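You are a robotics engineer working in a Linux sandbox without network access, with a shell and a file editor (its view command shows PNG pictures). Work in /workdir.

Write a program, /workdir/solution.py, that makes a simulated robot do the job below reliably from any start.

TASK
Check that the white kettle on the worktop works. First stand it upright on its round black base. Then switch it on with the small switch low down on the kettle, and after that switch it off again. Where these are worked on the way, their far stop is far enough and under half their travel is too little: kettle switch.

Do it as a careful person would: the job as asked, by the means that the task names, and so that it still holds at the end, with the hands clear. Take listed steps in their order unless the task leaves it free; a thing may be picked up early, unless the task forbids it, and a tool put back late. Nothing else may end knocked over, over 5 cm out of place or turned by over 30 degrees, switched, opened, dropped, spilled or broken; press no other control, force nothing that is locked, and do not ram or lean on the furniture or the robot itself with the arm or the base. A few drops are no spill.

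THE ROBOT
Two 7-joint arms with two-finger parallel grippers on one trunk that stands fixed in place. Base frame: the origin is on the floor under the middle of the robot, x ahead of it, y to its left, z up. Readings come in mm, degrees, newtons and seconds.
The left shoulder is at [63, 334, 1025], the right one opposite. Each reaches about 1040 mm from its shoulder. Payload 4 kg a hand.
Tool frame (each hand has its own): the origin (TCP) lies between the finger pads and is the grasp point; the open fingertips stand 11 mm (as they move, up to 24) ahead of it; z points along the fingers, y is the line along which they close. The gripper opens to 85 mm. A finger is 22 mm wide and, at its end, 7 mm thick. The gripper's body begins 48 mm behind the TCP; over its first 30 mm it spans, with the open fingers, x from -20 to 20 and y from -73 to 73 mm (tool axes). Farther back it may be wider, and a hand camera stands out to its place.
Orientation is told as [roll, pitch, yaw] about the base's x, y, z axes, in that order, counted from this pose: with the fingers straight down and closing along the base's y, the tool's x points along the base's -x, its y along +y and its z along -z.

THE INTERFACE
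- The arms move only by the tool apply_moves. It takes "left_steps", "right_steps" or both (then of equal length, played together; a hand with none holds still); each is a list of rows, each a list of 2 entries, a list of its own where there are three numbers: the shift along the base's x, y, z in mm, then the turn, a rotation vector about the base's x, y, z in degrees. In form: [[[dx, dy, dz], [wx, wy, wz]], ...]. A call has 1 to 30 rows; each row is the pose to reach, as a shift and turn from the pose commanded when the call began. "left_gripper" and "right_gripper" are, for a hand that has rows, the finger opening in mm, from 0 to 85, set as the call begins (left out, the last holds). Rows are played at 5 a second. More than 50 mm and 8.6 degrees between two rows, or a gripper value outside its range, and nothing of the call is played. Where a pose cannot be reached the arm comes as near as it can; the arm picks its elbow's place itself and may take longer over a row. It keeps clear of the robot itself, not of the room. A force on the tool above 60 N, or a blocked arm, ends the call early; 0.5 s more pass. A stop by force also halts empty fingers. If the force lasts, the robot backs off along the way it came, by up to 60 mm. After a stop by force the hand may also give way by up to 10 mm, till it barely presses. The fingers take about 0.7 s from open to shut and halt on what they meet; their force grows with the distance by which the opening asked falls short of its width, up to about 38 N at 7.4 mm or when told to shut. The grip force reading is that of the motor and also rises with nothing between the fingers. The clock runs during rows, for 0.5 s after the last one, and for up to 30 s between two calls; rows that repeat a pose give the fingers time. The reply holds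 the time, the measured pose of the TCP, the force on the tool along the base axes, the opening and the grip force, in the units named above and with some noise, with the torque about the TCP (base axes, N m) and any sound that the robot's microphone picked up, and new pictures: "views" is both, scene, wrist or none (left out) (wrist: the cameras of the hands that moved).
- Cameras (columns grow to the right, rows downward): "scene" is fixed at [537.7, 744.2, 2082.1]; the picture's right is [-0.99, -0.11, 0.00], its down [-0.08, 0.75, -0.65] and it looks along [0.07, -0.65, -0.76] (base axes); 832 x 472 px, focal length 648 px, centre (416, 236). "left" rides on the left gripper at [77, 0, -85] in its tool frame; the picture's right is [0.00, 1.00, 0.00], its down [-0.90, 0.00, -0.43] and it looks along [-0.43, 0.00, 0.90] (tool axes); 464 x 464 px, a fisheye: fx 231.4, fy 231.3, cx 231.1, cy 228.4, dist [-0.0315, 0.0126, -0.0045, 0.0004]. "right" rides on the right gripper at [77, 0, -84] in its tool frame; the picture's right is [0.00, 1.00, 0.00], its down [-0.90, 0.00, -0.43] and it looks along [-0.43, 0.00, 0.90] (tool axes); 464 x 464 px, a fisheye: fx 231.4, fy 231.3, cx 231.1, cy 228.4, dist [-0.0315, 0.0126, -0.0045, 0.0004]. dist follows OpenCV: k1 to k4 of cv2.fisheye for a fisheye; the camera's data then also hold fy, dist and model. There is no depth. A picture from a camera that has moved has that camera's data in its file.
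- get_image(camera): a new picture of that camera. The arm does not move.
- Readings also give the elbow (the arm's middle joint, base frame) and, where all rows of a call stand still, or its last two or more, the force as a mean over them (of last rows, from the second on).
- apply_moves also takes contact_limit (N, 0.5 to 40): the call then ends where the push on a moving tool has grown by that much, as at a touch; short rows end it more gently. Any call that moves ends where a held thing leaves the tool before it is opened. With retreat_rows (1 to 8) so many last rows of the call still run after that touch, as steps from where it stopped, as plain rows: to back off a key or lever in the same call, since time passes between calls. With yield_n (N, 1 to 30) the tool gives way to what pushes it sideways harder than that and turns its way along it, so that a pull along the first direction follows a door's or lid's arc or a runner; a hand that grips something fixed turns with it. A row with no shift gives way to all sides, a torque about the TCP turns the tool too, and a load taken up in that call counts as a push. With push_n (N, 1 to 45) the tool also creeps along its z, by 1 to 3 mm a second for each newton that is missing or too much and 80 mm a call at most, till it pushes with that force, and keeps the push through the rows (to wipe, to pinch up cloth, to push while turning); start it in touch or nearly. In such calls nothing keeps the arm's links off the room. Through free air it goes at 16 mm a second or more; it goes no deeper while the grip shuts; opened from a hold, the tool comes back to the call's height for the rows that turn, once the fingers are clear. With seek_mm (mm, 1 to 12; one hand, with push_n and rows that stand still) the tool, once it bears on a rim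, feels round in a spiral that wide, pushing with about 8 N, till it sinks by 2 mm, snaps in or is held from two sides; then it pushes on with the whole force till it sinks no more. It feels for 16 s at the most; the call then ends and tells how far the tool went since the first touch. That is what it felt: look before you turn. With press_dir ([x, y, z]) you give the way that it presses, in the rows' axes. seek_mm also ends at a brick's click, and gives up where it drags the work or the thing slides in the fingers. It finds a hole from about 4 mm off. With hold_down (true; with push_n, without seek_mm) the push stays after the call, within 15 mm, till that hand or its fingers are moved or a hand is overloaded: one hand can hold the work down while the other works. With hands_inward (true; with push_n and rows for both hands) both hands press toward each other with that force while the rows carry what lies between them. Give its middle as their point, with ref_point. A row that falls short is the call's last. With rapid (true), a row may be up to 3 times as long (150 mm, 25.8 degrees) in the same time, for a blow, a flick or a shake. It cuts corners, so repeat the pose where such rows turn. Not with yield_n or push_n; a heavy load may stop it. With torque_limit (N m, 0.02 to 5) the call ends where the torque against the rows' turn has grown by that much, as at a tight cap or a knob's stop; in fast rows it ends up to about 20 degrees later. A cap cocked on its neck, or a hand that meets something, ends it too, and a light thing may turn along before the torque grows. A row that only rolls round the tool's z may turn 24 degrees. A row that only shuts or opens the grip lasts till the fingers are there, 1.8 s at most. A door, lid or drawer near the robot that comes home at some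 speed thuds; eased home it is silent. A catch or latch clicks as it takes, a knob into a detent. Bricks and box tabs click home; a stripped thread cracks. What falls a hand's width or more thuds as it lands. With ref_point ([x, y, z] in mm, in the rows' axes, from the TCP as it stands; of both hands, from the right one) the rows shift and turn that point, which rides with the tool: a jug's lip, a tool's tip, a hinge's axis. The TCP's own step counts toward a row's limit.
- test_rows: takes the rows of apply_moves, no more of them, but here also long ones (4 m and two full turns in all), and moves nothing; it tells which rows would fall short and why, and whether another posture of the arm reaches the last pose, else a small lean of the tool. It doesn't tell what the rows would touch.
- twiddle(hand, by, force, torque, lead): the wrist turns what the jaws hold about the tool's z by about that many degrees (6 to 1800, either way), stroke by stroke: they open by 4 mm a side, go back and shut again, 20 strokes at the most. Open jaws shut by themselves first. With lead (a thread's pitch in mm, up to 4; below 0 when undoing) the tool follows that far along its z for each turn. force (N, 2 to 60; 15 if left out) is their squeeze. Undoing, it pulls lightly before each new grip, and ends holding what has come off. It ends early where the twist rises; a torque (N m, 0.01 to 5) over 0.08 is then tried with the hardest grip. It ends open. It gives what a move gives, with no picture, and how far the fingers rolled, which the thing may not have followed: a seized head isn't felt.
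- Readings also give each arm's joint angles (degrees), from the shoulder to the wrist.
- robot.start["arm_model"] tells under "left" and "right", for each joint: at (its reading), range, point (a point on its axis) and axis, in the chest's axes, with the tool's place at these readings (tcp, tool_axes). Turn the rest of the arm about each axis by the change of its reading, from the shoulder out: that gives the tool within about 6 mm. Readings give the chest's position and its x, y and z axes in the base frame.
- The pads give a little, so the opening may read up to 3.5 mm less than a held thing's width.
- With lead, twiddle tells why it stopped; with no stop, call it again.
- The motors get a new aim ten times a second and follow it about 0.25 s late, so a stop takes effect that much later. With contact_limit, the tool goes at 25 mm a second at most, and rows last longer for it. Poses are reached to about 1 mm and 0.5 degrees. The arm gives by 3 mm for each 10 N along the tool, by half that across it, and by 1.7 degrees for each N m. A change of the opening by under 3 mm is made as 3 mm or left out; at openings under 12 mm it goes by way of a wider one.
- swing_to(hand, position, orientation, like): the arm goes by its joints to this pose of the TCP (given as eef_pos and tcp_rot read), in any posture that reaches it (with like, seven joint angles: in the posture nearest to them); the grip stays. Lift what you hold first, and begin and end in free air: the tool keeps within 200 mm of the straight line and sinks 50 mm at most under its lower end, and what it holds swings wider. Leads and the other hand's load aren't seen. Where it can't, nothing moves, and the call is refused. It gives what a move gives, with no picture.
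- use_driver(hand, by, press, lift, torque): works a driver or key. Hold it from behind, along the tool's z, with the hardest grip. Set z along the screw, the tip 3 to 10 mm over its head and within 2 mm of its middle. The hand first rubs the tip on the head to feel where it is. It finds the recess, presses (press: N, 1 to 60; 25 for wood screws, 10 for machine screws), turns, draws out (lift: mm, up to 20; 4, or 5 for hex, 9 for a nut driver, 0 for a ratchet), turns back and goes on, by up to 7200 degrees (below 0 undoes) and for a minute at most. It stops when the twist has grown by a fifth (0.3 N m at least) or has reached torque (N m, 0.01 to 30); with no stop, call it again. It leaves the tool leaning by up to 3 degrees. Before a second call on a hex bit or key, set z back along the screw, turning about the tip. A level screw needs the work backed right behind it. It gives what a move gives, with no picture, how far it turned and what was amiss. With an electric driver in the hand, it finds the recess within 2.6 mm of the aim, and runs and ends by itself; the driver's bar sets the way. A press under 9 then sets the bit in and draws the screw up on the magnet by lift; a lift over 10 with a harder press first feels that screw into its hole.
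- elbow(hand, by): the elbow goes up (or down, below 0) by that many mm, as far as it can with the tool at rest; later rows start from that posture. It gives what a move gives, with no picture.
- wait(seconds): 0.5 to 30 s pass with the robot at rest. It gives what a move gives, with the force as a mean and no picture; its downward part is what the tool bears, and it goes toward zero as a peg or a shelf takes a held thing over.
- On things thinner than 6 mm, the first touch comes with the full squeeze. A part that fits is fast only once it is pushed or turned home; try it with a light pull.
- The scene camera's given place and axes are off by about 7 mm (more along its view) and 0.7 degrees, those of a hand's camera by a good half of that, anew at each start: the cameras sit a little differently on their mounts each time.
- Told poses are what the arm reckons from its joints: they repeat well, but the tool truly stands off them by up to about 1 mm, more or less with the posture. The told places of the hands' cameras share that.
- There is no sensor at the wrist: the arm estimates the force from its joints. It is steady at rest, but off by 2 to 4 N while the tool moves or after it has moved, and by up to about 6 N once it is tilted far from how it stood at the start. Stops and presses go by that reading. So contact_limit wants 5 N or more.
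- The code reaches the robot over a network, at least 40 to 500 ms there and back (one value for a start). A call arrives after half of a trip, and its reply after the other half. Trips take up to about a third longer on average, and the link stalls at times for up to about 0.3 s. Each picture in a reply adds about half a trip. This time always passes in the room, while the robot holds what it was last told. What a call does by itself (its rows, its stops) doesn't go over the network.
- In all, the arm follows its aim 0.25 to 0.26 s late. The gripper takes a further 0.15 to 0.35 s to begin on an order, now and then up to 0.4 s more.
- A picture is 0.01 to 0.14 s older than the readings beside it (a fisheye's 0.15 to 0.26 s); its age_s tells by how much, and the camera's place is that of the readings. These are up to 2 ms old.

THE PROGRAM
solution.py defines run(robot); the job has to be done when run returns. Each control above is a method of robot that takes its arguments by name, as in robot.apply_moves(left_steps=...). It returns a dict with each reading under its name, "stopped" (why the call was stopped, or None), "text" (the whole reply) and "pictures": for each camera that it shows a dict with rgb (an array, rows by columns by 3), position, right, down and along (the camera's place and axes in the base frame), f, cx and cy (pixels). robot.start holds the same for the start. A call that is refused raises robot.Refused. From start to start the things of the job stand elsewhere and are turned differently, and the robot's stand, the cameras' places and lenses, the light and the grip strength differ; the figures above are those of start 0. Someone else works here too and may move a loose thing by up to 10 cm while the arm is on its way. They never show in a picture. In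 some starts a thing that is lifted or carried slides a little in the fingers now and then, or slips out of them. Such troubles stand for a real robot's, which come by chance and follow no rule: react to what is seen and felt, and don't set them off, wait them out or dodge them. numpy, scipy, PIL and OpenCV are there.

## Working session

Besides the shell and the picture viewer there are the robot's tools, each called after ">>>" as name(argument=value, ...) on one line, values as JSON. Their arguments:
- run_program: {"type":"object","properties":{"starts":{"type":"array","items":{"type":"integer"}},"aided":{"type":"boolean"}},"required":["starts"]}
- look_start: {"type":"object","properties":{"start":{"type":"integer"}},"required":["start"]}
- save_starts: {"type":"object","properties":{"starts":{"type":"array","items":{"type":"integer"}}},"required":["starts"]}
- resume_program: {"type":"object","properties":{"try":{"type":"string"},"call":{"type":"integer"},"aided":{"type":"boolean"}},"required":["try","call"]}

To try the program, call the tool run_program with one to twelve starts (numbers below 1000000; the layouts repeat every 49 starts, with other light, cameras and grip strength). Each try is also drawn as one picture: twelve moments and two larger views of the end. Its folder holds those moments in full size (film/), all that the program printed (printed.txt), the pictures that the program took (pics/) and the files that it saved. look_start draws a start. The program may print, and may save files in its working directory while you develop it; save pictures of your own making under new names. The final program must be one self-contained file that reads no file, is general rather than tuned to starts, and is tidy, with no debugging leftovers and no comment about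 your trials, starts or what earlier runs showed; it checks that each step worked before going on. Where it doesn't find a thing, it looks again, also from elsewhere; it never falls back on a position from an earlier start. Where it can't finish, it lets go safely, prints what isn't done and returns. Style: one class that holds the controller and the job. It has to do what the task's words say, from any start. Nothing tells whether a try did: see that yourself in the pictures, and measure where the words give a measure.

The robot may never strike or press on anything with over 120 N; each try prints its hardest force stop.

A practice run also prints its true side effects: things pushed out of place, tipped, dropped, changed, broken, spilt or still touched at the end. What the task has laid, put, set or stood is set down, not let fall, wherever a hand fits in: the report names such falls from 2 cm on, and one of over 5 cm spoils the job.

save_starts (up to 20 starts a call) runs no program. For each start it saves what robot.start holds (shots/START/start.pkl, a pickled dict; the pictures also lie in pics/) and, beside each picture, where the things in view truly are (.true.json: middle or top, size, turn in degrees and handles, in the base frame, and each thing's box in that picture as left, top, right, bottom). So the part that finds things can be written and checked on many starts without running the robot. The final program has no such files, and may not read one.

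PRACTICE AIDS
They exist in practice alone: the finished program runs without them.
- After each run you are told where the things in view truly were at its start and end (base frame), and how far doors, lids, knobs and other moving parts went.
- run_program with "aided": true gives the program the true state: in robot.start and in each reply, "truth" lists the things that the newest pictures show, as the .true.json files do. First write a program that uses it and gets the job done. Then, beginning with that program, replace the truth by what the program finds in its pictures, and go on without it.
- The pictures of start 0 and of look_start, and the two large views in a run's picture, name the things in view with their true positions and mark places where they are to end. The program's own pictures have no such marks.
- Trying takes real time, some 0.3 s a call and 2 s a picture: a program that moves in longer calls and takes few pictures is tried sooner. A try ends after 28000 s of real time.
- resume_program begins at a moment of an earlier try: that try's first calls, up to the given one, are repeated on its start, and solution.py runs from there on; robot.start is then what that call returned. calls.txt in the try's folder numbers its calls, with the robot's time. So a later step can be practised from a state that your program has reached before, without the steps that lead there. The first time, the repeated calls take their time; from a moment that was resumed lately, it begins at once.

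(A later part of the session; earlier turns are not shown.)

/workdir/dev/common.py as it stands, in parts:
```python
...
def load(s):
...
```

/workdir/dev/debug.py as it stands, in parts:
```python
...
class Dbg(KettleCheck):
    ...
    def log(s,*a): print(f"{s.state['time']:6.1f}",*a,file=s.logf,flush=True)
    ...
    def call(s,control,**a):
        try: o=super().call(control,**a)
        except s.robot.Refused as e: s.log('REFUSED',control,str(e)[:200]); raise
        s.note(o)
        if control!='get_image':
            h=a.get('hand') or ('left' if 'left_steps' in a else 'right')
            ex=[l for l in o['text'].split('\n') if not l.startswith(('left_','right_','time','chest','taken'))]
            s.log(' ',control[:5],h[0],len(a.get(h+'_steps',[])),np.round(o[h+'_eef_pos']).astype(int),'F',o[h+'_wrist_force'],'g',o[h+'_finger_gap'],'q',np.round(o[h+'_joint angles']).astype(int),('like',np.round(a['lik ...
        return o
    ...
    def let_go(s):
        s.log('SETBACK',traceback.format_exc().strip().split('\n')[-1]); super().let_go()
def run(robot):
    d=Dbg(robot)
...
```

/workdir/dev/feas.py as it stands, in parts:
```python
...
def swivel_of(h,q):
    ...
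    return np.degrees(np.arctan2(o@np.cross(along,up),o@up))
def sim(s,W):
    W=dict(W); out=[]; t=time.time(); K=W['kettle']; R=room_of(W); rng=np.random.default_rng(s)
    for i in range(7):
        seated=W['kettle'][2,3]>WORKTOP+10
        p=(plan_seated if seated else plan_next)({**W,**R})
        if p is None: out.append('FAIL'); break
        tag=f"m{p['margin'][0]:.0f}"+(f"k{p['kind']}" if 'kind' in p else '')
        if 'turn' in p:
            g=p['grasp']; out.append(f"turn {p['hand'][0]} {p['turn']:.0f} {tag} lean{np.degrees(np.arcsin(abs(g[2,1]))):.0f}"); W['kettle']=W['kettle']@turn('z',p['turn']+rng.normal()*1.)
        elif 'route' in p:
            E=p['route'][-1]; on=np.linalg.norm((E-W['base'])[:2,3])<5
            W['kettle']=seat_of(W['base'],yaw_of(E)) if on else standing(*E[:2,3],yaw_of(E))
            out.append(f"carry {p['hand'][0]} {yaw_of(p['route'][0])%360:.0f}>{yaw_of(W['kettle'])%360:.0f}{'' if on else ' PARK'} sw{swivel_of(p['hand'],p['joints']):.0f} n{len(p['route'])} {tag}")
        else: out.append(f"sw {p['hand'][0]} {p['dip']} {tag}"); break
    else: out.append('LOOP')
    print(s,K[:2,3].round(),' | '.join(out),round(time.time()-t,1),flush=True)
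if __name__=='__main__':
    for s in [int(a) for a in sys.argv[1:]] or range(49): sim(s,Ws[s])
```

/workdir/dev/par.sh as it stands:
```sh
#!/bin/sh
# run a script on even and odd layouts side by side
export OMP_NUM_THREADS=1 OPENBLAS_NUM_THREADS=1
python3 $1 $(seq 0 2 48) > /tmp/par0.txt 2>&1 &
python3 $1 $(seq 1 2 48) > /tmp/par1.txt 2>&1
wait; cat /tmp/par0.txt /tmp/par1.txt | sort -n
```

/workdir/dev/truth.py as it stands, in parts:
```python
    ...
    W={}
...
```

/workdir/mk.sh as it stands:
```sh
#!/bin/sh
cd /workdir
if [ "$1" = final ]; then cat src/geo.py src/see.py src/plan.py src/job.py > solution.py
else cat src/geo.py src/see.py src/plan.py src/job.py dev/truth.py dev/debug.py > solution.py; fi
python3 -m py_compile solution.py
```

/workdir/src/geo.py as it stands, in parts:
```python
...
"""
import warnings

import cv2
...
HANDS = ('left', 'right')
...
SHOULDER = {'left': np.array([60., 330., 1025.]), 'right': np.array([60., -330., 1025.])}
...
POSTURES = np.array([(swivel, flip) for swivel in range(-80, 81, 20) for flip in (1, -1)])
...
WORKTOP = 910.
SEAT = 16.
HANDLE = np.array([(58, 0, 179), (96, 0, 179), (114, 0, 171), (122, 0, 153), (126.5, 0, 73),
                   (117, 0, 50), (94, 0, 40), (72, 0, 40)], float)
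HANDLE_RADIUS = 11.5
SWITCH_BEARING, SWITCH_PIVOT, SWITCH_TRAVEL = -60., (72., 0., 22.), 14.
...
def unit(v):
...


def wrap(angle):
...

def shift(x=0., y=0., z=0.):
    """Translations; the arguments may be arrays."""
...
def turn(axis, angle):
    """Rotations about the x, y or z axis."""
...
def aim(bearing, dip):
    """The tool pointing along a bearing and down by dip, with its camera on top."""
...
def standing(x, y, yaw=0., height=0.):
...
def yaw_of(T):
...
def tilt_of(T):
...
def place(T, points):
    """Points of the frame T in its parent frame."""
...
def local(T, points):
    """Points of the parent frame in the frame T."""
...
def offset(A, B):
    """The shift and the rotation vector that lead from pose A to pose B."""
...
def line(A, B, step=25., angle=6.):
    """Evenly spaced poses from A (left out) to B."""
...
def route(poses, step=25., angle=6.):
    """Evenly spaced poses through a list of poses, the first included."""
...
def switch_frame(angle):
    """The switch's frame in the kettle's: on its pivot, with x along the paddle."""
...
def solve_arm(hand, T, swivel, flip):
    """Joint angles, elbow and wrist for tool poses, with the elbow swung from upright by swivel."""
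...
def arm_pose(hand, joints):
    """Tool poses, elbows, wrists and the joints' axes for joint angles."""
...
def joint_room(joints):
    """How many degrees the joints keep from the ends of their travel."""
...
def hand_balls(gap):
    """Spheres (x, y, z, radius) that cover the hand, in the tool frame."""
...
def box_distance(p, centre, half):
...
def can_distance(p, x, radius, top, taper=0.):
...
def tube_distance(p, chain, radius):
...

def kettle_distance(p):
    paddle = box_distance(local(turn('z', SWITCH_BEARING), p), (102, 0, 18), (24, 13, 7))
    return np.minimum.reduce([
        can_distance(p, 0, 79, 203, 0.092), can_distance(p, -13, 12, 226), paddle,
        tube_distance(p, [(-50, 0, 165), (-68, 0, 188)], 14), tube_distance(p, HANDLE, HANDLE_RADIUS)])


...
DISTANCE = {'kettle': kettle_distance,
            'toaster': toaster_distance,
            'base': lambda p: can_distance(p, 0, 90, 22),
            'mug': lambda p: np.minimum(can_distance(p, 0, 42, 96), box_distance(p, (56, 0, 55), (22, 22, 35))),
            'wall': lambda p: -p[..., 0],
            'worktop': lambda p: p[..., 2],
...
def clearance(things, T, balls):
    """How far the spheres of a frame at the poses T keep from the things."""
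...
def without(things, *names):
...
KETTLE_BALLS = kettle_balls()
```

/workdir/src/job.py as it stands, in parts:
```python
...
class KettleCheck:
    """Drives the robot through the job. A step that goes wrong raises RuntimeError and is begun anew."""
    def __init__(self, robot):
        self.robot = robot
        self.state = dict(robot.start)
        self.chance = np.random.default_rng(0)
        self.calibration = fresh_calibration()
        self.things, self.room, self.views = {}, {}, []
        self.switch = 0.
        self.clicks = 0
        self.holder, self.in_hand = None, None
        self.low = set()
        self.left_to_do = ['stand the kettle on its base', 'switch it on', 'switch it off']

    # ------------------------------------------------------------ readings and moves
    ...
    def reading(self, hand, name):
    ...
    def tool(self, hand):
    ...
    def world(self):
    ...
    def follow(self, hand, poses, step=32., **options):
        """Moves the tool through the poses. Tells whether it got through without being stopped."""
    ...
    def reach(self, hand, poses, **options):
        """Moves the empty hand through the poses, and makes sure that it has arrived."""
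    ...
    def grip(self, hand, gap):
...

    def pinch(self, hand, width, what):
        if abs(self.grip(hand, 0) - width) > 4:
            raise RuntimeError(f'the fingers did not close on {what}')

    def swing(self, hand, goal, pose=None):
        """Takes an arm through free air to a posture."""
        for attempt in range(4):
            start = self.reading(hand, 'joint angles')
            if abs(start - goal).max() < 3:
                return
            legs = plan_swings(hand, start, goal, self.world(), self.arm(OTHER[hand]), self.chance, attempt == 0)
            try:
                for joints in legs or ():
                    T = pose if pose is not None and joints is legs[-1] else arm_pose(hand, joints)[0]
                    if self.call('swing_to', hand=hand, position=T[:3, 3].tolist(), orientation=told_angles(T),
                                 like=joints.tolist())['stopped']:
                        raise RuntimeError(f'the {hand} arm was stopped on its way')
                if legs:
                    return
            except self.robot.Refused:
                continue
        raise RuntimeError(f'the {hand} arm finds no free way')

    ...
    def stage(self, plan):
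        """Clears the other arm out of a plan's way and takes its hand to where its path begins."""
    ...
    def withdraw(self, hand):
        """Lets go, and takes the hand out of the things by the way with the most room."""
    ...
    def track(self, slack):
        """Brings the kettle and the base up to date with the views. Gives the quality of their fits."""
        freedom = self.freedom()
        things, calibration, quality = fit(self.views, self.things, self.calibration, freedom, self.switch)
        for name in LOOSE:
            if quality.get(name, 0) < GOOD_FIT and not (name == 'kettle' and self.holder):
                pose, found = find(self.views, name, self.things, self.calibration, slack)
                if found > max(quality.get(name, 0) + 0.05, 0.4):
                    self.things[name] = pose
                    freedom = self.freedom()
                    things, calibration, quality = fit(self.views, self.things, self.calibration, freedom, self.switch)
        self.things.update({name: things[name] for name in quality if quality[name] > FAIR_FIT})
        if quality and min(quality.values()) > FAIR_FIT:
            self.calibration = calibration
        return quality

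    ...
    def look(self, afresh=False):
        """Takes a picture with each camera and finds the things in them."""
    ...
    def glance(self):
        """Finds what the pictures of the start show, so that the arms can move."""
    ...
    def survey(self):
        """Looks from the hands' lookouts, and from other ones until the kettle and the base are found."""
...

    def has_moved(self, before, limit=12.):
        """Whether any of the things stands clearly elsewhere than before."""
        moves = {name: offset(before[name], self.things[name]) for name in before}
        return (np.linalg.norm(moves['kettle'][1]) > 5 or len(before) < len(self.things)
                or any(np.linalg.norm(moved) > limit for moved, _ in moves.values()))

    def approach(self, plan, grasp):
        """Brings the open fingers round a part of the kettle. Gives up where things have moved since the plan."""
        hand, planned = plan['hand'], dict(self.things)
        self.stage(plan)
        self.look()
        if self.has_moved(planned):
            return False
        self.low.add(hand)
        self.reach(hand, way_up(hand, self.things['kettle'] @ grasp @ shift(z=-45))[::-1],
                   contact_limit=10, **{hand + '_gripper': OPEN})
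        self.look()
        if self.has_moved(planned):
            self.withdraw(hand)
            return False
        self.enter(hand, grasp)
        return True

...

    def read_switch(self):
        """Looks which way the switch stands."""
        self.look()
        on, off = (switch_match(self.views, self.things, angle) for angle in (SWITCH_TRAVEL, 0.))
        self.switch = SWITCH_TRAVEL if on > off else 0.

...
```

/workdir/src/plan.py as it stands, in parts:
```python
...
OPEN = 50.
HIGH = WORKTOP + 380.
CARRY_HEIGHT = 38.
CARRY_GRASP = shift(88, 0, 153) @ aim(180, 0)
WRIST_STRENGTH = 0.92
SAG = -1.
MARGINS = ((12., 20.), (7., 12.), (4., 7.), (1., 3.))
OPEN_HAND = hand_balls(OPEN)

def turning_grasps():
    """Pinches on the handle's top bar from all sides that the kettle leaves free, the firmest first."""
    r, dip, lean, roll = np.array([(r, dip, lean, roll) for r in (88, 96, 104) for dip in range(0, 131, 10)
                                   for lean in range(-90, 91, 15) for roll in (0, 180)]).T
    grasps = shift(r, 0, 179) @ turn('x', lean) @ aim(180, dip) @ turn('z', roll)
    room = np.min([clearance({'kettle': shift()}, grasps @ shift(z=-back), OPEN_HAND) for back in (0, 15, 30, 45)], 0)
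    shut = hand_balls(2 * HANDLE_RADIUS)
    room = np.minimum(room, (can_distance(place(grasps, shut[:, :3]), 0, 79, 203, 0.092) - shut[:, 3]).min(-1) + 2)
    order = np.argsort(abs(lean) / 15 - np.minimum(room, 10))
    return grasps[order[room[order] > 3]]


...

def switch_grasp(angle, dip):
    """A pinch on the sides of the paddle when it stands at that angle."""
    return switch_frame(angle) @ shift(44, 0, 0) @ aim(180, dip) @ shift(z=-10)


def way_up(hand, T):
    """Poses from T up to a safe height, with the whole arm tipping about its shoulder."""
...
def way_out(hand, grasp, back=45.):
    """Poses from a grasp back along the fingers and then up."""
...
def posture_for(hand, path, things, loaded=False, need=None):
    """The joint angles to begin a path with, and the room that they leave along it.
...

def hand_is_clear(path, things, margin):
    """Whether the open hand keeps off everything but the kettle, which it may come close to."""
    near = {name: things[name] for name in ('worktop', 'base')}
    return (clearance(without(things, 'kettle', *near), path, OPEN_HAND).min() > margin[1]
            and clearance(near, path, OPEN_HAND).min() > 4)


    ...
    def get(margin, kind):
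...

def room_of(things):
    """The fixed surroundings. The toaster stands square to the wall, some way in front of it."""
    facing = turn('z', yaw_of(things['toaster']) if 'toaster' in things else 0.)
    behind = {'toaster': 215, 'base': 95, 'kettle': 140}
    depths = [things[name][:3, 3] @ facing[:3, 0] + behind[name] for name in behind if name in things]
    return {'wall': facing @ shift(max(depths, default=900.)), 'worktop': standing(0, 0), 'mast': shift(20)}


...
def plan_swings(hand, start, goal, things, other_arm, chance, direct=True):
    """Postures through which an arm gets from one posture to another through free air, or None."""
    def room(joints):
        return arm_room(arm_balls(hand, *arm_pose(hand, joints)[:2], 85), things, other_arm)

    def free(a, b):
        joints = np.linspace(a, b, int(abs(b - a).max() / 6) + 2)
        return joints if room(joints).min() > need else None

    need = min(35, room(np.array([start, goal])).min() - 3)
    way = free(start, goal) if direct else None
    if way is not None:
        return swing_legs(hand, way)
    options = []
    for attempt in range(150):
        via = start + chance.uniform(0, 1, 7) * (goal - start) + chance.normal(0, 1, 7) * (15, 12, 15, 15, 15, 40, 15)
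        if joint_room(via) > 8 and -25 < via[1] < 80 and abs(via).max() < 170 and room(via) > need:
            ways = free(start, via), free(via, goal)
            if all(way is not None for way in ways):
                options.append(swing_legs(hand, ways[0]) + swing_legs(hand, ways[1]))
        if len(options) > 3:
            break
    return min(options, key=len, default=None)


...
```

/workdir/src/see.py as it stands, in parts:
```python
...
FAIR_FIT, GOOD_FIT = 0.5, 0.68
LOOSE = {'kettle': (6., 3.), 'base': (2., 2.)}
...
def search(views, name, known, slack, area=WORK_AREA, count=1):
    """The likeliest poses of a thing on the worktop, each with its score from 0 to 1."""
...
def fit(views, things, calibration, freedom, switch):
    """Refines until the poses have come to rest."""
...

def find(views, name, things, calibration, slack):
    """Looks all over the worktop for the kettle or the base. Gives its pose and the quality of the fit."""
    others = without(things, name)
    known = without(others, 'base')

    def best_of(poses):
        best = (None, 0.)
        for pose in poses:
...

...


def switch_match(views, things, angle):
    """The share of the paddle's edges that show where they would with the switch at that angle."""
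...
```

```bash
cd /workdir; cat > /tmp/a.py <<'E'
exec(open('/workdir/dev/vt.py').read()); exec(compile(open('/workdir/src/plan.py').read(),'plan.py','exec'))
np.set_printoptions(suppress=True,precision=0,linewidth=200)
Ws=pickle.load(open('/workdir/dev/worlds.pkl','rb'))
W=dict(Ws[30]); W.update(room_of(W))
P=np.array([(r,z,dip,lean,roll,back) for r,z in ((88,179),(96,179),(104,177),(112,172)) for dip in range(80,161,5) for lean in range(-90,91,10) for roll in (0,180) for back in (0,6,12)])
r,z,dip,lean,roll,back=P.T
G=shift(r,0,z)@turn('x',lean)@aim(180,dip)@turn('z',roll)@shift(z=-back)
def kd(p):
    return np.minimum.reduce([can_distance(p, 0, 79, 200, 0.1),can_distance(p,0,35,205), can_distance(p, -13, 12, 226), tube_distance(p, HANDLE, HANDLE_RADIUS)])
for name,f in (('old',kettle_distance),('new',kd)):
  DISTANCE['kettle']=f
  room=np.min([clearance({'kettle': shift()}, G @ shift(z=-b), OPEN_HAND) for b in (0, 15, 30, 45)], 0)
  shut = hand_balls(2 * HANDLE_RADIUS)
  room = np.minimum(room, (can_distance(place(G, shut[:, :3]), 0, 79, 203 if name=='old' else 200, 0.1) - shut[:, 3]).min(-1) + 2)
  for h in HANDS:
    T=W['kettle']@G
    span=np.linalg.norm(T[:,:3,3]-309.5*T[:,:3,2]-SHOULDER[h],axis=1)+1000*(room<3)
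    for i in np.argsort(span)[:6]: print(name,h,int(span[i]),P[i],round(room[i],1))
E
python3 /tmp/a.py
```

```text
old left 733 [ 88 179 105 -80 180  12] 3.9
old left 736 [ 88 179 110 -60 180  12] 3.7
old left 736 [ 96 179 120 -40 180  12] 3.8
old left 738 [ 96 179 115 -50 180  12] 5.1
old left 742 [104 177 125 -30 180  12] 3.2
old left 743 [104 177 120 -40 180  12] 3.6
old right 752 [104 177 125  30 180  12] 3.2
old right 754 [ 96 179 120  40 180  12] 3.8
old right 761 [104 177 120  40 180  12] 3.6
old right 765 [ 96 179 115  50 180  12] 5.1
old right 769 [ 88 179 110  60 180  12] 3.7
old right 771 [ 96 179 120  30 180  12] 3.2
new left 720 [ 88 179 110 -70 180  12] 3.8
new left 727 [ 96 179 110 -70 180  12] 4.1
new left 731 [ 88 179 115 -50 180  12] 4.0
new left 733 [ 88 179 105 -80 180  12] 5.2
new left 735 [ 88 179 105 -80 180   6] 3.9
new left 736 [ 88 179 110 -60 180  12] 6.2
new right 752 [104 177 125  30 180  12] 3.2
new right 754 [ 96 179 120  40 180  12] 5.3
new right 757 [ 88 179 115  50 180  12] 4.0
new right 757 [ 88 179 110  70 180  12] 3.8
new right 761 [104 177 120  40 180  12] 6.9
new right 763 [104 177 120  40 180   6] 3.0
```

```bash
cd /workdir; cp -r src src_bak1; python3 - <<'E'
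g=open('src/geo.py').read()
g=g.replace("import warnings\n","import functools\nimport warnings\n")
g=g.replace('''def kettle_distance(p):
    paddle = box_distance(local(turn('z', SWITCH_BEARING), p), (102, 0, 18), (24, 13, 7))
    return np.minimum.reduce([
        can_distance(p, 0, 79, 203, 0.092), can_distance(p, -13, 12, 226), paddle,
        tube_distance(p, [(-50, 0, 165), (-68, 0, 188)], 14), tube_distance(p, HANDLE, HANDLE_RADIUS)])
''','''def jug_distance(p):
    """The distance from the kettle's body and lid."""
    return np.minimum.reduce([can_distance(p, 0, 79, 200, 0.095), can_distance(p, 0, 35, 206), can_distance(p, -13, 12, 226)])


def kettle_distance(p):
    paddle = box_distance(local(turn('z', SWITCH_BEARING), p), (102, 0, 18), (24, 13, 7))
    spout = tube_distance(p, [(-50, 0, 165), (-68, 0, 188)], 14)
    return np.minimum.reduce([jug_distance(p), paddle, spout, tube_distance(p, HANDLE, HANDLE_RADIUS)])
''')
open('src/geo.py','w').write(g)

p=open('src/plan.py').read()
a=p.index("def turning_grasps(");b=p.index("def switch_grasp(")
p=p[:a]+'''@functools.lru_cache()
def turning_grasps():
    """Pinches on the handle's top bar from all sides that the kettle leaves free, the firmest first."""
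    r, dip, lean, roll, short = np.array([(r, dip, lean, roll, short) for r in (88, 96, 104) for dip in range(0, 131, 10)
                                          for lean in range(-90, 91, 10) for roll in (0, 180) for short in (0, 12)]).T
    grasps = shift(r, 0, 179) @ turn('x', lean) @ aim(180, dip) @ turn('z', roll) @ shift(z=-short)
    room = np.min([clearance({'kettle': shift()}, grasps @ shift(z=-back), OPEN_HAND) for back in (0, 15, 30, 45)], 0)
    shut = hand_balls(2 * HANDLE_RADIUS)
    room = np.minimum(room, (jug_distance(place(grasps, shut[:, :3])) - shut[:, 3]).min(-1) + 2)
    order = np.argsort(abs(lean) / 15 + short - np.minimum(room, 10))
    return grasps[order[room[order] > 3]]


'''+p[b:]
a=p.index("def hand_is_clear(");b=p.index("def room_of(")
p=p[:a]+'''def rough_room(hand, paths):
    """For each of many paths, how much room the joints have along it at best."""
    return joint_room(solve_arm(hand, paths[None], POSTURES[:, :1, None, None], POSTURES[:, 1:, None])[0]).min(2).max(0)


def hand_is_clear(paths, things, margin):
    """Whether the open hand keeps off everything but the kettle, which it may come close to."""
    near = {name: things[name] for name in ('worktop', 'base')}
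    return ((clearance(without(things, 'kettle', *near), paths, OPEN_HAND).min(-1) > margin[1])
            & (clearance(near, paths, OPEN_HAND).min(-1) > 4))


def way_is_clear(way, things, margin):
    """Whether a way out of a grasp is free."""
    return hand_is_clear(way, things, margin) and clearance({'kettle': things['kettle']}, way[2:], OPEN_HAND).min() > 3


def kettle_is_clear(paths, things, margin):
    """For each pose of a path, whether the kettle has come that far freely. It may leave a tight place."""
    clear = np.ones(paths.shape[:-2], bool)
    for name, pose in without(things, 'kettle', 'worktop').items():
        room = clearance({name: pose}, paths, KETTLE_BALLS)
        clear &= room > np.minimum(2 if name in ('base', 'wall') else margin, room[..., :1] - 2)
    return np.cumprod(clear, -1).astype(bool)


def plan_switch(things, margin, roughly=False):
    """The hand, and its dip, with the most room to work the switch."""
    best = None
    for hand in HANDS:
        for dip in (46, 40, 53):
            stroke = things['kettle'] @ switch_grasp(np.linspace(0, SWITCH_TRAVEL + 4, 4), dip)
            way = way_out(hand, stroke[0])
            path = np.concatenate([way[::-1], stroke[1:]])
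            joints, room = posture_for(hand, path, things, need=None if roughly else margin[0])
            merit = min(room, 35) + min(clearance(without(things, 'kettle', 'base', 'worktop'), path, OPEN_HAND).min(), 60) / 3
            merit -= abs(dip - 46)
            if room > margin[0] and (not best or merit > best['merit']) and hand_is_clear(path, things, margin):
                if way_is_clear(way, things, margin):
                    best = {'do': 'switch', 'hand': hand, 'dip': dip, 'path': path, 'joints': joints, 'merit': merit}
    return best


def seat_of(base, yaw):
    """The kettle's pose on the base."""
    return base @ shift(z=SEAT) @ turn('z', yaw - yaw_of(base))


def room_to_hold(hand, things, margin):
    """The room that a hand has to take the kettle up from where it stands, or to leave it there."""
    way = way_out(hand, things['kettle'] @ CARRY_GRASP)
    room = posture_for(hand, way, things, np.arange(len(way)) < 1)[1]
    return room if room > margin[0] and way_is_clear(way, things, margin) else 0.


def rate_seats(things, margin):
    """The yaws on the base at which each hand can leave the kettle, and how well the switch is in reach at any yaw."""
    rooms, switches = {hand: {} for hand in HANDS}, {}
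    for yaw in range(0, 360, 10):
        there = {**things, 'kettle': seat_of(things['base'], yaw)}
        if clearance(without(things, 'kettle', 'base', 'worktop', 'wall'), there['kettle'], KETTLE_BALLS) > margin[1]:
            switch = plan_switch(there, margin, roughly=True)
            if switch:
                switches[yaw] = switch['merit']
            for hand in HANDS:
                rooms[hand][yaw] = min(room_to_hold(hand, there, margin), 30)
    return rooms, switches


def best_seats(things, rooms, switches, leeway):
    """A hand's seats, the best first, that are within leeway of a yaw at which the switch is in reach."""
    merits = {yaw: max(room + merit - 0.5 * abs(wrap(yaw - other)) for other, merit in switches.items()
                       if abs(wrap(yaw - other)) <= leeway)
              for yaw, room in rooms.items() if room and any(abs(wrap(yaw - other)) <= leeway for other in switches)}
    return [seat_of(things['base'], yaw) for yaw in sorted(merits, key=merits.get, reverse=True)]


def carry_routes(start, seat, inward, count):
    """Level routes of the kettle to above a seat, the plainest first. None leads outward, toward the worktop's edge."""
    begin = np.append(start[:2, 3], yaw_of(start))
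    moved = np.append((seat - start)[:2, 3], wrap(yaw_of(seat) - yaw_of(start)))
    across = unit(np.array([-moved[1], moved[0], 0]))
    corners = np.array([moved * (share, share, turned) + aside * across for aside in (0, 50, -50, 100, -100, 160, -160)
                        for share, turned in ((0.5, 0.5), (0.6, 0), (0.4, 1), (0.2, 0), (0.8, 1), (0.9, 0), (0.1, 1))])
    corners = corners[corners @ inward >= min(0, moved @ inward) - 1, None]
    share = np.linspace(0, 2, 2 * count + 1)[:, None]
    spots = begin + np.minimum(share, 1) * corners + np.maximum(share - 1, 0) * (moved - corners)
    return standing(*np.moveaxis(spots, -1, 0), CARRY_HEIGHT)


def plan_carry(hand, things, seats, margin):
    """A way for that hand to take the kettle by the handle and carry it to one of the seats."""
    if not seats or not room_to_hold(hand, things, margin):
        return None
    way_in = way_out(hand, things['kettle'] @ CARRY_GRASP)[::-1]
    for seat in seats:
        routes = carry_routes(things['kettle'], seat, things['wall'][:3, 0], 6)
        routes = routes[rough_room(hand, routes[:, ::2] @ CARRY_GRASP) > margin[0]]
        routes = routes[kettle_is_clear(routes, without(things, 'base'), margin[1]).all(1)]
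        for coarse in routes[hand_is_clear(routes @ CARRY_GRASP, things, margin)]:
            poses = route(coarse[::6])
            path = np.concatenate([way_in, poses @ CARRY_GRASP, way_out(hand, seat @ CARRY_GRASP)])
            step = np.arange(len(path)) - len(way_in)
            joints, room = posture_for(hand, path, without(things, 'kettle'), (step >= -1) & (step <= len(poses)), margin[0])
            if room > margin[0]:
                return {'do': 'carry', 'hand': hand, 'grasp': CARRY_GRASP, 'path': path, 'joints': joints, 'route': poses,
                        'merit': min(room, 30) - 0.3 * len(poses)}
    return None


def plan_stroke(things, angle, margin):
    """A pinch with which one hand can turn the kettle about its own axis by that angle."""
    poses = things['kettle'] @ turn('z', np.linspace(0, angle, int(abs(angle) / 6) + 2))
    for grasps in np.array_split(turning_grasps(), 12):
        strokes = poses @ grasps[:, None]
        rooms = {hand: rough_room(hand, strokes[:, [0, len(poses) // 2, -1]]) for hand in HANDS}
        for i, hand in ((i, hand) for i in range(len(grasps)) for hand in HANDS if rooms[hand][i] > margin[0]):
            if not hand_is_clear(strokes[i], things, margin):
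                continue
            way_in, way_off = way_out(hand, strokes[i, 0]), way_out(hand, strokes[i, -1])
            path = np.concatenate([way_in[::-1], strokes[i, 1:], way_off[1:]])
            joints, room = posture_for(hand, path, without(things, 'kettle'), need=margin[0])
            if room > margin[0] and way_is_clear(way_in, things, margin):
                if way_is_clear(way_off, {**things, 'kettle': poses[-1]}, margin):
                    return {'do': 'turn', 'hand': hand, 'grasp': grasps[i], 'path': path, 'joints': joints, 'angle': angle}
    return None


def plan_turn(things, suits, margin):
    """A turn of the kettle where it stands, to a yaw that suits, or toward one."""
    goals = []
    for way in (5, -5):
        poses = things['kettle'] @ turn('z', way * np.arange(56))
        steps = []
        for step in range(1, kettle_is_clear(poses, things, margin[1] / 2).sum()):
            if suits({**things, 'kettle': poses[step]}):
                steps.append(step)
            if len(steps) == 3 or (steps and steps[-1] < step):
                break
        goals += [way * steps[len(steps) // 2]] if steps else []
    goals.sort(key=abs)
    angles = goals + [angle * share for share in (0.6, 0.35) for angle in goals if abs(angle) > 40]
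    return next(filter(None, (plan_stroke(things, angle, margin) for angle in angles)), None)


def plan_with_turn(things, attempt, level):
    """The plan that an attempt gives, or else a turn of the kettle after which it gives one with room to spare."""
    margin, less = MARGINS[level:level + 2]
    return (attempt(things, margin) or attempt(things, less)
            or plan_turn(things, lambda turned: attempt(turned, margin), margin))


def plan_standing(things):
    """The next thing to do to bring the kettle to its base, if possible with its switch in reach."""
    ratings = functools.lru_cache()(lambda margin: rate_seats(things, margin))

    def carry(things, margin, leeway):
        rooms, switches = ratings(margin)
        plans = [plan_carry(hand, things, best_seats(things, rooms[hand], switches, leeway), margin) for hand in HANDS]
        return max(filter(None, plans), key=lambda plan: plan['merit'], default=None)

    plans = (plan_with_turn(things, functools.partial(carry, leeway=leeway), level)
             for level, leeway in ((0, 0), (1, 0), (0, 120), (1, 120), (2, 0), (2, 120)))
    return next(filter(None, plans), None)


def plan_switching(things):
    """The next thing to do to work the switch of the kettle on its base."""
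    return next(filter(None, (plan_with_turn(things, plan_switch, level) for level in range(3))), None)


'''+p[b:]
open('src/plan.py','w').write(p)
f=open('dev/feas.py').read()
a=f.index('def sim(');b=f.index("if __name__")
f=f[:a]+'''_pw=plan_with_turn
def plan_with_turn(t,a,l):
    p=_pw(t,a,l)
    if p: p['level']=l
    return p
def sim(s,W,note=''):
    W=dict(W); out=[]; t=time.time(); K=W['kettle']; R=room_of(W); rng=np.random.default_rng(s)
    for i in range(7):
        seated=W['kettle'][2,3]>WORKTOP+10
        p=(plan_switching if seated else plan_standing)({**W,**R})
        if p is None: out.append('FAIL'); break
        tag=f"L{p['level']}"
        if p['do']=='turn':
            g=p['grasp']; out.append(f"turn {p['hand'][0]} {p['angle']:.0f} {tag} lean{np.degrees(np.arcsin(abs(g[2,1]))):.0f}"); W['kettle']=W['kettle']@turn('z',p['angle']+rng.normal()*1.)
        elif p['do']=='carry':
            E=p['route'][-1]; W['kettle']=seat_of(W['base'],yaw_of(E))
            out.append(f"carry {p['hand'][0]} {yaw_of(p['route'][0])%360:.0f}>{yaw_of(W['kettle'])%360:.0f} sw{swivel_of(p['hand'],p['joints']):.0f} n{len(p['route'])} {tag}")
        else: out.append(f"sw {p['hand'][0]} {p['dip']} {tag}"); break
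    else: out.append('LOOP')
    print(s,note,K[:2,3].round(),' | '.join(out),round(time.time()-t,1),flush=True)
'''+f[b:]
open('dev/feas.py','w').write(f)
E
time dev/par.sh dev/feas.py
```

```text
0  [ 554. -189.] turn r -105 L1 lean0 | carry l 176>200 sw-20 n23 L0 | sw l 46 L0 7.4
1  [597. -69.] turn r 155 L1 lean10 | carry r 157>190 sw0 n17 L0 | sw l 46 L0 5.3
2  [760.   2.] turn l 95 L1 lean50 | carry l 139>170 sw20 n15 L0 | sw l 46 L0 3.4
3  [ 507. -201.] turn r -165 L1 lean0 | carry l 118>190 sw-40 n23 L1 | sw l 46 L0 8.5
4  [778. -25.] carry l 171>200 sw-20 n13 L0 | sw l 46 L0 0.7
5  [636. -24.] turn r -80 L0 lean0 | carry l 199>200 sw-0 n17 L0 | sw l 46 L0 2.8
6  [640. -86.] turn r -60 L0 lean0 | carry l 200>190 sw0 n11 L0 | turn r 20 L0 lean0 | sw l 46 L0 7.1
7  [ 530. -246.] turn r -140 L0 lean0 | carry l 145>180 sw-20 n21 L0 | sw l 46 L0 3.1
8  [615. -49.] turn r -60 L1 lean0 | carry l 202>180 sw0 n11 L0 | sw l 53 L0 5.7
9  [653. -34.] carry l 177>180 sw-20 n15 L0 | sw l 46 L0 1.3
10  [600.   7.] turn l 20 L1 lean0 | carry r 157>180 sw0 n13 L0 | sw l 46 L0 4.5
11  [ 506. -240.] turn r 55 L1 lean0 | carry l 123>190 sw-20 n25 L0 | sw l 46 L0 8.2
12  [658. -54.] turn r -70 L0 lean0 | carry l 201>190 sw-0 n13 L0 | sw l 46 L0 2.8
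13  [578.  26.] turn l -20 L2 lean0 | carry r 276>220 sw-0 n15 L1 | sw l 53 L0 11.2
14  [486. 333.] turn l 50 L1 lean0 | carry l 102>180 sw-40 n21 L0 | turn l 35 L0 lean0 | sw l 46 L0 6.3
15  [598.   6.] carry r 162>190 sw0 n17 L0 | sw l 46 L0 1.3
16  [638.  28.] turn l -140 L0 lean70 | carry r 164>190 sw-0 n13 L0 | sw l 53 L0 2.9
17  [ 722. -109.] turn l 50 L0 lean0 | carry l 139>180 sw-40 n13 L0 | turn r 15 L0 lean0 | sw l 46 L0 7.4
18  [643.  51.] carry l 201>200 sw-0 n19 L0 | sw l 46 L0 0.6
19  [760.  79.] turn l 10 L0 lean0 | carry l 154>190 sw-40 n9 L0 | sw l 46 L0 2.6
20  [ 553. -126.] turn r 85 L1 lean0 | carry l 99>140 sw0 n17 L0 | turn l 35 L0 lean0 | sw l 46 L0 19.6
21  [ 699. -140.] turn r 135 L0 lean20 | carry l 137>180 sw-40 n13 L0 | sw l 46 L0 3.1
22  [706. -16.] carry l 172>190 sw-20 n15 L0 | sw l 46 L0 1.2
23  [ 617. -114.] carry l 109>130 sw20 n17 L0 | turn l 57 L0 lean0 | turn r 40 L0 lean0 | sw r 46 L0 3.2
24  [751. -68.] carry l 171>200 sw-20 n15 L0 | sw l 46 L0 0.7
25  [ 645. -109.] turn r 130 L0 lean20 | carry l 132>190 sw-40 n17 L0 | sw l 46 L0 2.7
26  [717.  15.] turn r -95 L1 lean0 | carry l 162>170 sw-40 n13 L0 | sw l 46 L0 4.1
27  [ 563. -142.] turn r 40 L1 lean0 | carry l 123>200 sw-40 n21 L0 | sw l 46 L0 4.9
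28  [702.  25.] turn r -45 L0 lean0 | carry r 220>190 sw40 n13 L0 | sw l 46 L0 4.1
29  [625. -72.] turn r -50 L0 lean0 | carry l 196>200 sw-0 n17 L0 | sw l 46 L0 5.2
30  [800.  -6.] turn l 56 L1 lean70 | turn l 110 L0 lean60 | carry r 172>220 sw20 n17 L0 | sw l 46 L0 9.4
31  [530.  32.] turn l -125 L1 lean0 | carry r 264>230 sw-0 n24 L0 | sw l 46 L0 4.9
32  [651. -24.] turn l 50 L0 lean0 | carry l 199>190 sw0 n15 L0 | sw l 46 L0 2.6
33  [616.   3.] turn l 100 L0 lean0 | carry l 198>190 sw-0 n15 L0 | sw l 53 L0 2.5
34  [619. -35.] turn r -20 L0 lean0 | carry l 198>180 sw0 n17 L0 | turn r 45 L0 lean0 | sw l 46 L0 4.5
35  [ 556. -103.] turn r 85 L0 lean0 | carry l 97>130 sw-60 n19 L0 | turn l 55 L0 lean0 | sw l 46 L0 13.7
36  [ 672. -122.] carry l 157>180 sw-20 n13 L0 | turn r 30 L0 lean0 | sw l 53 L0 2.8
37  [762.  36.] turn r -69 L0 lean50 | turn r -45 L0 lean0 | carry r 212>190 sw40 n9 L0 | sw l 46 L0 5.9
38  [569. -33.] carry r 279>230 sw20 n21 L1 | turn r -10 L0 lean0 | sw l 46 L0 3.9
39  [520.  32.] turn l -40 L2 lean0 | carry r 265>220 sw-0 n21 L1 | sw l 46 L0 9.3
40  [ 517. -172.] turn r 100 L1 lean0 | carry l 88>120 sw0 n15 L0 | turn l 50 L0 lean0 | sw l 46 L0 17.1
41  [595. -89.] turn r -150 L1 lean30 | carry l 205>200 sw-0 n17 L1 | sw l 46 L0 5.6
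42  [542. -33.] turn r -90 L2 lean0 | carry r 259>220 sw0 n21 L1 | sw l 53 L0 15.3
43  [599. 476.] turn l 105 L0 lean10 | carry l 134>130 sw-40 n17 L0 | turn l 50 L0 lean0 | sw l 46 L0 6.9
44  [567.  -4.] turn l -90 L0 lean0 | carry r 277>240 sw20 n17 L0 | turn l 30 L0 lean40 | sw l 46 L0 10.2
45  [598. -83.] carry l 168>170 sw-20 n13 L0 | sw l 46 L0 1.3
46  [ 561. -122.] turn r -100 L1 lean0 | carry r 264>230 sw60 n15 L0 | turn r 35 L0 lean30 | sw r 46 L0 14.2
47  [613.  68.] turn r -40 L1 lean0 | carry r 240>230 sw-20 n17 L1 | turn l -15 L2 lean0 | sw l 46 L1 6.7
48  [ 677. -120.] carry l 152>190 sw-20 n19 L0 | sw l 46 L0 1.0
real	2m32.559s
user	4m37.361s
sys	0m1.109s
```

```bash
cd /workdir; python3 - <<'E'
s=open('src/see.py').read()
a=s.index("def find(");b=s.index("def switch_match(")
s=s[:a]+'''def best_fit(views, name, poses, things, calibration):
    """Fits a thing from one pose after the other. Gives the pose that fits best and the quality of that fit."""
    best = (None, 0.)
    for pose in poses:
        fitted, _, quality = fit(views, {**things, name: pose}, calibration, {name: LOOSE[name]}, 0.)
        best = max(best, (fitted[name], quality[name]), key=lambda item: item[1])
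        if best[1] > GOOD_FIT:
            break
    return best


def find(views, name, things, calibration, slack):
    """Looks all over the worktop for the kettle or the base. Gives its pose and the quality of the fit."""
    poses = [pose for pose, _ in search(views, name, without(things, name, 'base'), slack, count=5)]
    pose, quality = best_fit(views, name, poses, things, calibration)
    if name == 'kettle' and 0.2 < quality < GOOD_FIT:
        poses = standing(*pose[:2, 3], yaw_of(pose) + np.arange(0, 360, 20), pose[2, 3] - WORKTOP)
        return best_fit(views, name, poses, things, calibration)
    return pose, quality


'''+s[b:]
open('src/see.py','w').write(s)

p=open('src/plan.py').read()
p=p.replace("""        if joint_room(via) > 8 and -25 < via[1] < 80 and abs(via).max() < 170 and room(via) > need:
""","""        high = arm_pose(hand, via)[0][2, 3] > HIGH - 60
        if high and joint_room(via) > 8 and -25 < via[1] < 80 and abs(via).max() < 170 and room(via) > need:
""").replace("for attempt in range(150):","for _ in range(300):")
p=p.replace("SAG = -1.\n","")
open('src/plan.py','w').write(p)

j=open('src/job.py').read()
j=j.replace("""        self.switch = 0.
        self.clicks = 0
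        self.holder, self.in_hand = None, None
        self.low = set()
        self.left_to_do = ['stand the kettle on its base', 'switch it on', 'switch it off']
""","""        self.switch, self.has_been_on, self.clicks = 0., False, 0
        self.holder, self.in_hand, self.trail = None, None, []
        self.low, self.off_post = set(), set()
""")
j=j.replace("""            if quality.get(name, 0) < GOOD_FIT and not (name == 'kettle' and self.holder):
                pose, found = find(self.views, name, self.things, self.calibration, slack)
""","""            if quality.get(name, 0) < GOOD_FIT:
                if name == 'kettle' and self.holder:
                    slips = self.tool(self.holder) @ shift(SLIPS[:, 0]) @ turn('y', SLIPS[:, 1]) @ self.in_hand
                    pose, found = best_fit(self.views, name, slips, self.things, self.calibration)
                else:
                    pose, found = find(self.views, name, self.things, self.calibration, slack)
""")
a=j.index("    def has_moved(")
j=j[:a]+'''    def has_moved(self, before):
        """Whether any of the things stands clearly elsewhere than before."""
        moves = {name: offset(before[name], self.things[name]) for name in before}
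        return (np.linalg.norm(moves['kettle'][1]) > 5 or len(before) < len(self.things)
                or any(np.linalg.norm(moved) > (12 if name in LOOSE else 25) for name, (moved, _) in moves.items()))

    def approach(self, plan):
        """Brings the open fingers round a part of the kettle. Gives up where things have moved since the plan."""
        hand, planned = plan['hand'], dict(self.things)
        grasp = switch_grasp(self.switch, plan['dip']) if plan['do'] == 'switch' else plan['grasp']
        self.stage(plan)
        self.look()
        if self.has_moved(planned):
            return False
        self.low.add(hand)
        self.reach(hand, way_up(hand, self.things['kettle'] @ grasp @ shift(z=-45))[::-1],
                   contact_limit=10, **{hand + '_gripper': OPEN})
        self.look()
        return not self.has_moved(planned)

    def take(self, hand, grasp, width, what):
        """Puts the fingers round a part of the kettle and shuts them."""
        target = self.things['kettle'] @ grasp
        self.reach(hand, [target @ shift(z=-40), target], contact_limit=10)
        if abs(self.grip(hand, 0) - width) > 4:
            raise RuntimeError(f'the fingers did not close on {what}')

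    # ------------------------------------------------------------ standing the kettle on its base

    def is_seated(self):
        if not self.things.keys() >= LOOSE.keys():
            return False
        kettle = np.linalg.inv(self.things['base']) @ self.things['kettle']
        return np.hypot(*kettle[:2, 3]) < 8 and abs(kettle[2, 3] - SEAT) < 3.5 and tilt_of(self.things['kettle']) < 2.5

    def turn_kettle(self, plan):
        hand, angle = plan['hand'], plan['angle']
        self.take(hand, plan['grasp'], 2 * HANDLE_RADIUS, 'the handle')
        axis, begun = shift(*self.things['kettle'][:3, 3]), self.tool(hand)
        turns = axis @ turn('z', np.linspace(0, angle, int(abs(angle) / 4) + 2)[1:]) @ np.linalg.inv(axis)
        self.follow(hand, turns @ begun, contact_limit=20)
        self.things['kettle'] = self.tool(hand) @ np.linalg.inv(begun) @ self.things['kettle']

    def hang(self, poses):
        """Moves the held kettle through the poses, and makes sure that it is still held and has got there."""
        hand = self.holder
        arrived = self.follow(hand, poses @ np.linalg.inv(self.in_hand), 16.)
        self.things['kettle'] = self.tool(hand) @ self.in_hand
        if self.reading(hand, 'finger_gap') < 2 * HANDLE_RADIUS - 7:
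            self.holder = None
            raise RuntimeError('the kettle slipped out of the fingers')
        if not arrived or np.linalg.norm(offset(self.things['kettle'], poses[-1])[0]) > 8:
            raise RuntimeError('the kettle did not get where it was sent')

    def carry_kettle(self, plan):
        hand, poses, planned = plan['hand'], plan['route'], dict(self.things)
        self.take(hand, CARRY_GRASP, 2 * HANDLE_RADIUS, 'the handle')
        self.holder, self.in_hand = hand, np.linalg.inv(self.tool(hand)) @ self.things['kettle']
        self.has_been_on, self.trail = False, []
        self.hang(line(self.things['kettle'], poses[0], 8))
        for first in range(0, len(poses), 7):
            self.look()
            if self.has_moved({**planned, 'kettle': self.things['kettle']}):
                raise RuntimeError('a thing has been moved while the kettle was on its way')
            self.trail += list(poses[first:first + 7])
            self.hang(poses[first:first + 7])
        self.seat_kettle(yaw_of(poses[-1]))

    def seat_kettle(self, yaw):
        """Brings the held kettle level over the middle of its base, and sets it down."""
        for _ in range(5):
            self.look()
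            above = shift(z=CARRY_HEIGHT - SEAT - 6) @ seat_of(self.things['base'], yaw)
            moved, turned = offset(self.things['kettle'], above)
            if np.linalg.norm(moved[:2]) < 1.5 and np.linalg.norm(turned[:2]) < 1.2:
                return self.set_down()
            self.hang(above[None])
        raise RuntimeError('the kettle does not come to rest over its base')

    def set_down(self):
        """Lowers the held kettle until it stands."""
        hand, self.holder = self.holder, None
        self.follow(hand, [shift(z=-CARRY_HEIGHT - 25) @ self.tool(hand)], 3., contact_limit=8)
        self.things['kettle'] = self.tool(hand) @ self.in_hand

    def put_back(self):
        """Takes the held kettle back along its trail to where it can stand freely, and sets it down."""
        trail = np.array(self.trail).reshape(-1, 4, 4)
        rooms = clearance(without(self.things, 'kettle'), shift(z=-CARRY_HEIGHT) @ trail, KETTLE_BALLS)
        if len(trail):
            here = np.linalg.norm((trail - self.things['kettle'])[:, :3, 3], axis=1).argmin()
            back = trail[np.minimum(rooms, 5)[:here + 1].argmax():here + 1][::-1]
            self.follow(self.holder, back @ np.linalg.inv(self.in_hand), 16.)
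        self.set_down()

    # ------------------------------------------------------------ the switch

    def read_switch(self):
        """Looks which way the switch stands. Where the pictures leave that open, it is taken to stand as expected."""
        on, off = (switch_match(self.views, self.things, angle) for angle in (SWITCH_TRAVEL, 0.))
        if abs(on - off) > 0.08:
            self.switch = SWITCH_TRAVEL if on > off else 0.

    def flip(self, hand, dip):
        """Pinches the paddle and turns it about its pivot to its other stop."""
        goal = SWITCH_TRAVEL - self.switch
        self.take(hand, switch_grasp(self.switch, dip), 25.5, 'the switch')
        pivot, clicks = self.things['kettle'] @ switch_frame(0), self.clicks
        way, force = np.sign(goal - self.switch), self.reading(hand, 'wrist_force')
        for angle in (4, 4, 3, 3, 2, 2, 2):
            self.follow(hand, [pivot @ turn('y', way * angle) @ np.linalg.inv(pivot) @ self.tool(hand)])
            if self.clicks > clicks or way * (self.reading(hand, 'wrist_force') - force)[2] > 12:
                break
        self.grip(hand, OPEN)
        self.follow(hand, [self.things['kettle'] @ switch_grasp(goal, dip) @ shift(z=-45)])
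        if self.clicks > clicks:
            self.switch = goal
        self.look()
        self.read_switch()
        if self.switch != goal:
            raise RuntimeError('the switch did not flip')

    def work_switch(self, plan):
        self.read_switch()
        while self.is_seated() and (self.switch or not self.has_been_on):
            self.flip(plan['hand'], plan['dip'])
            self.has_been_on = self.has_been_on or bool(self.switch)

    # ------------------------------------------------------------ the whole job

    def left_to_do(self):
        steps = {'stand the kettle on its base': not self.is_seated(), 'switch it on': not self.has_been_on,
                 'switch it off': self.switch or not self.has_been_on}
        return [step for step, is_open in steps.items() if is_open]

    def advance(self):
        """Plans the next step from what is seen, takes it, and looks at what has come of it."""
        plan = (plan_switching if self.is_seated() else plan_standing)(self.world())
        if not plan:
            raise RuntimeError('the hands find no way to reach the kettle')
        if self.approach(plan):
            {'turn': self.turn_kettle, 'carry': self.carry_kettle, 'switch': self.work_switch}[plan['do']](plan)
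        if self.low:
            self.let_go()
            self.look()

    def let_go(self):
        """Puts down what is held, and takes the hands up out of the things."""
        if self.holder:
            self.put_back()
        for hand in list(self.low):
            self.withdraw(hand)

    def run(self):
        self.glance()
        lost, setbacks = True, 0
        for _ in range(30):
            try:
                if lost:
                    self.survey()
                lost = False
                if not self.left_to_do():
                    print('The kettle stands on its base and has been switched on and off.')
                    return
                self.advance()
            except (RuntimeError, self.robot.Refused) as trouble:
                print('Setback:', trouble)
                self.let_go()
                lost, setbacks = True, setbacks + 1
                if setbacks > 3:
                    break
        print('Not done:', ', '.join(self.left_to_do()))


def run(robot):
    KettleCheck(robot).run()
'''
a=j.index("    def pinch(");b=j.index("    def swing(")
j=j[:a]+j[b:]
open('src/job.py','w').write(j)
p=open('src/plan.py').read()
p=p.replace("WRIST_STRENGTH =","SLIPS = np.array([(0, -7), (0, 7), (-8, 0), (0, -15), (-8, -10), (0, 15), (-16, 0), (0, -24), (-16, -18)])\nWRIST_STRENGTH =")
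open('src/plan.py','w').write(p)

d=open('dev/debug.py').read()
d=d.replace("s.log('REFUSED',control,str(e)[:200])","s.log('REFUSED',control,str(e)[:200],a.get('hand'),np.round(a.get('like',[])),'from',[np.round(s.state[h+'_joint angles']) for h in HANDS])")
a=d.index("    def approach(");b=d.index("    def read_switch(")
d=d[:a]+'''    def approach(s,plan):
        s.log('PLAN',plan['hand'],'turn %.0f lean %.0f'%(plan['angle'],np.degrees(np.arcsin(abs(plan['grasp'][2,1])))) if plan['do']=='turn' else 'carry to %.0f n%d'%(yaw_of(plan['route'][-1]),len(plan['route'])) if plan['do']=='carry' else 'switch dip %d'%plan['dip'],np.round(plan['joints']))
        r=super().approach(plan)
        if not r: s.log('MOVED')
        return r
'''+d[b:]
d=d.replace("s.log('SETBACK',traceback.format_exc().strip().split('\\n')[-1]); super().let_go()","e=traceback.format_exc().strip().split('\\n')[-1]\n        if e!='NoneType: None': s.log('SETBACK',e)\n        super().let_go()")
d=d.replace("if not l.startswith(('left_','right_','time','chest','taken'))","if not l.startswith(('left_','right_','time','chest','taken')) and 'joints allow a turn' not in l")
open('dev/debug.py','w').write(d)
E
./mk.sh; grep -n "allow" runs/012_start9/log.txt | head -3
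```

```text
16:  47.0   apply l 9 [ 524  -26 1088] F [-0.8, -3.3, 1.5] g 50.6 q [ 65  35  -1 120 -65 -79  23]  left joints allow a turn about the tool's z of: [160.0, -220.0]
18:  51.6   apply l 3 [ 568  -28 1089] F [-2.9, -2.8, 1.3] g 50.6 q [ 60  36   1 116 -60 -75  24]  left joints allow a turn about the tool's z of: [160.0, -230.0]
19:  53.7   apply l 3 [ 568  -28 1089] F [-2.5, -2.5, 1.4] g 24.0 q [ 60  36   1 116 -60 -75  24]  left joints allow a turn about the tool's z of: [160.0, -230.0]
```

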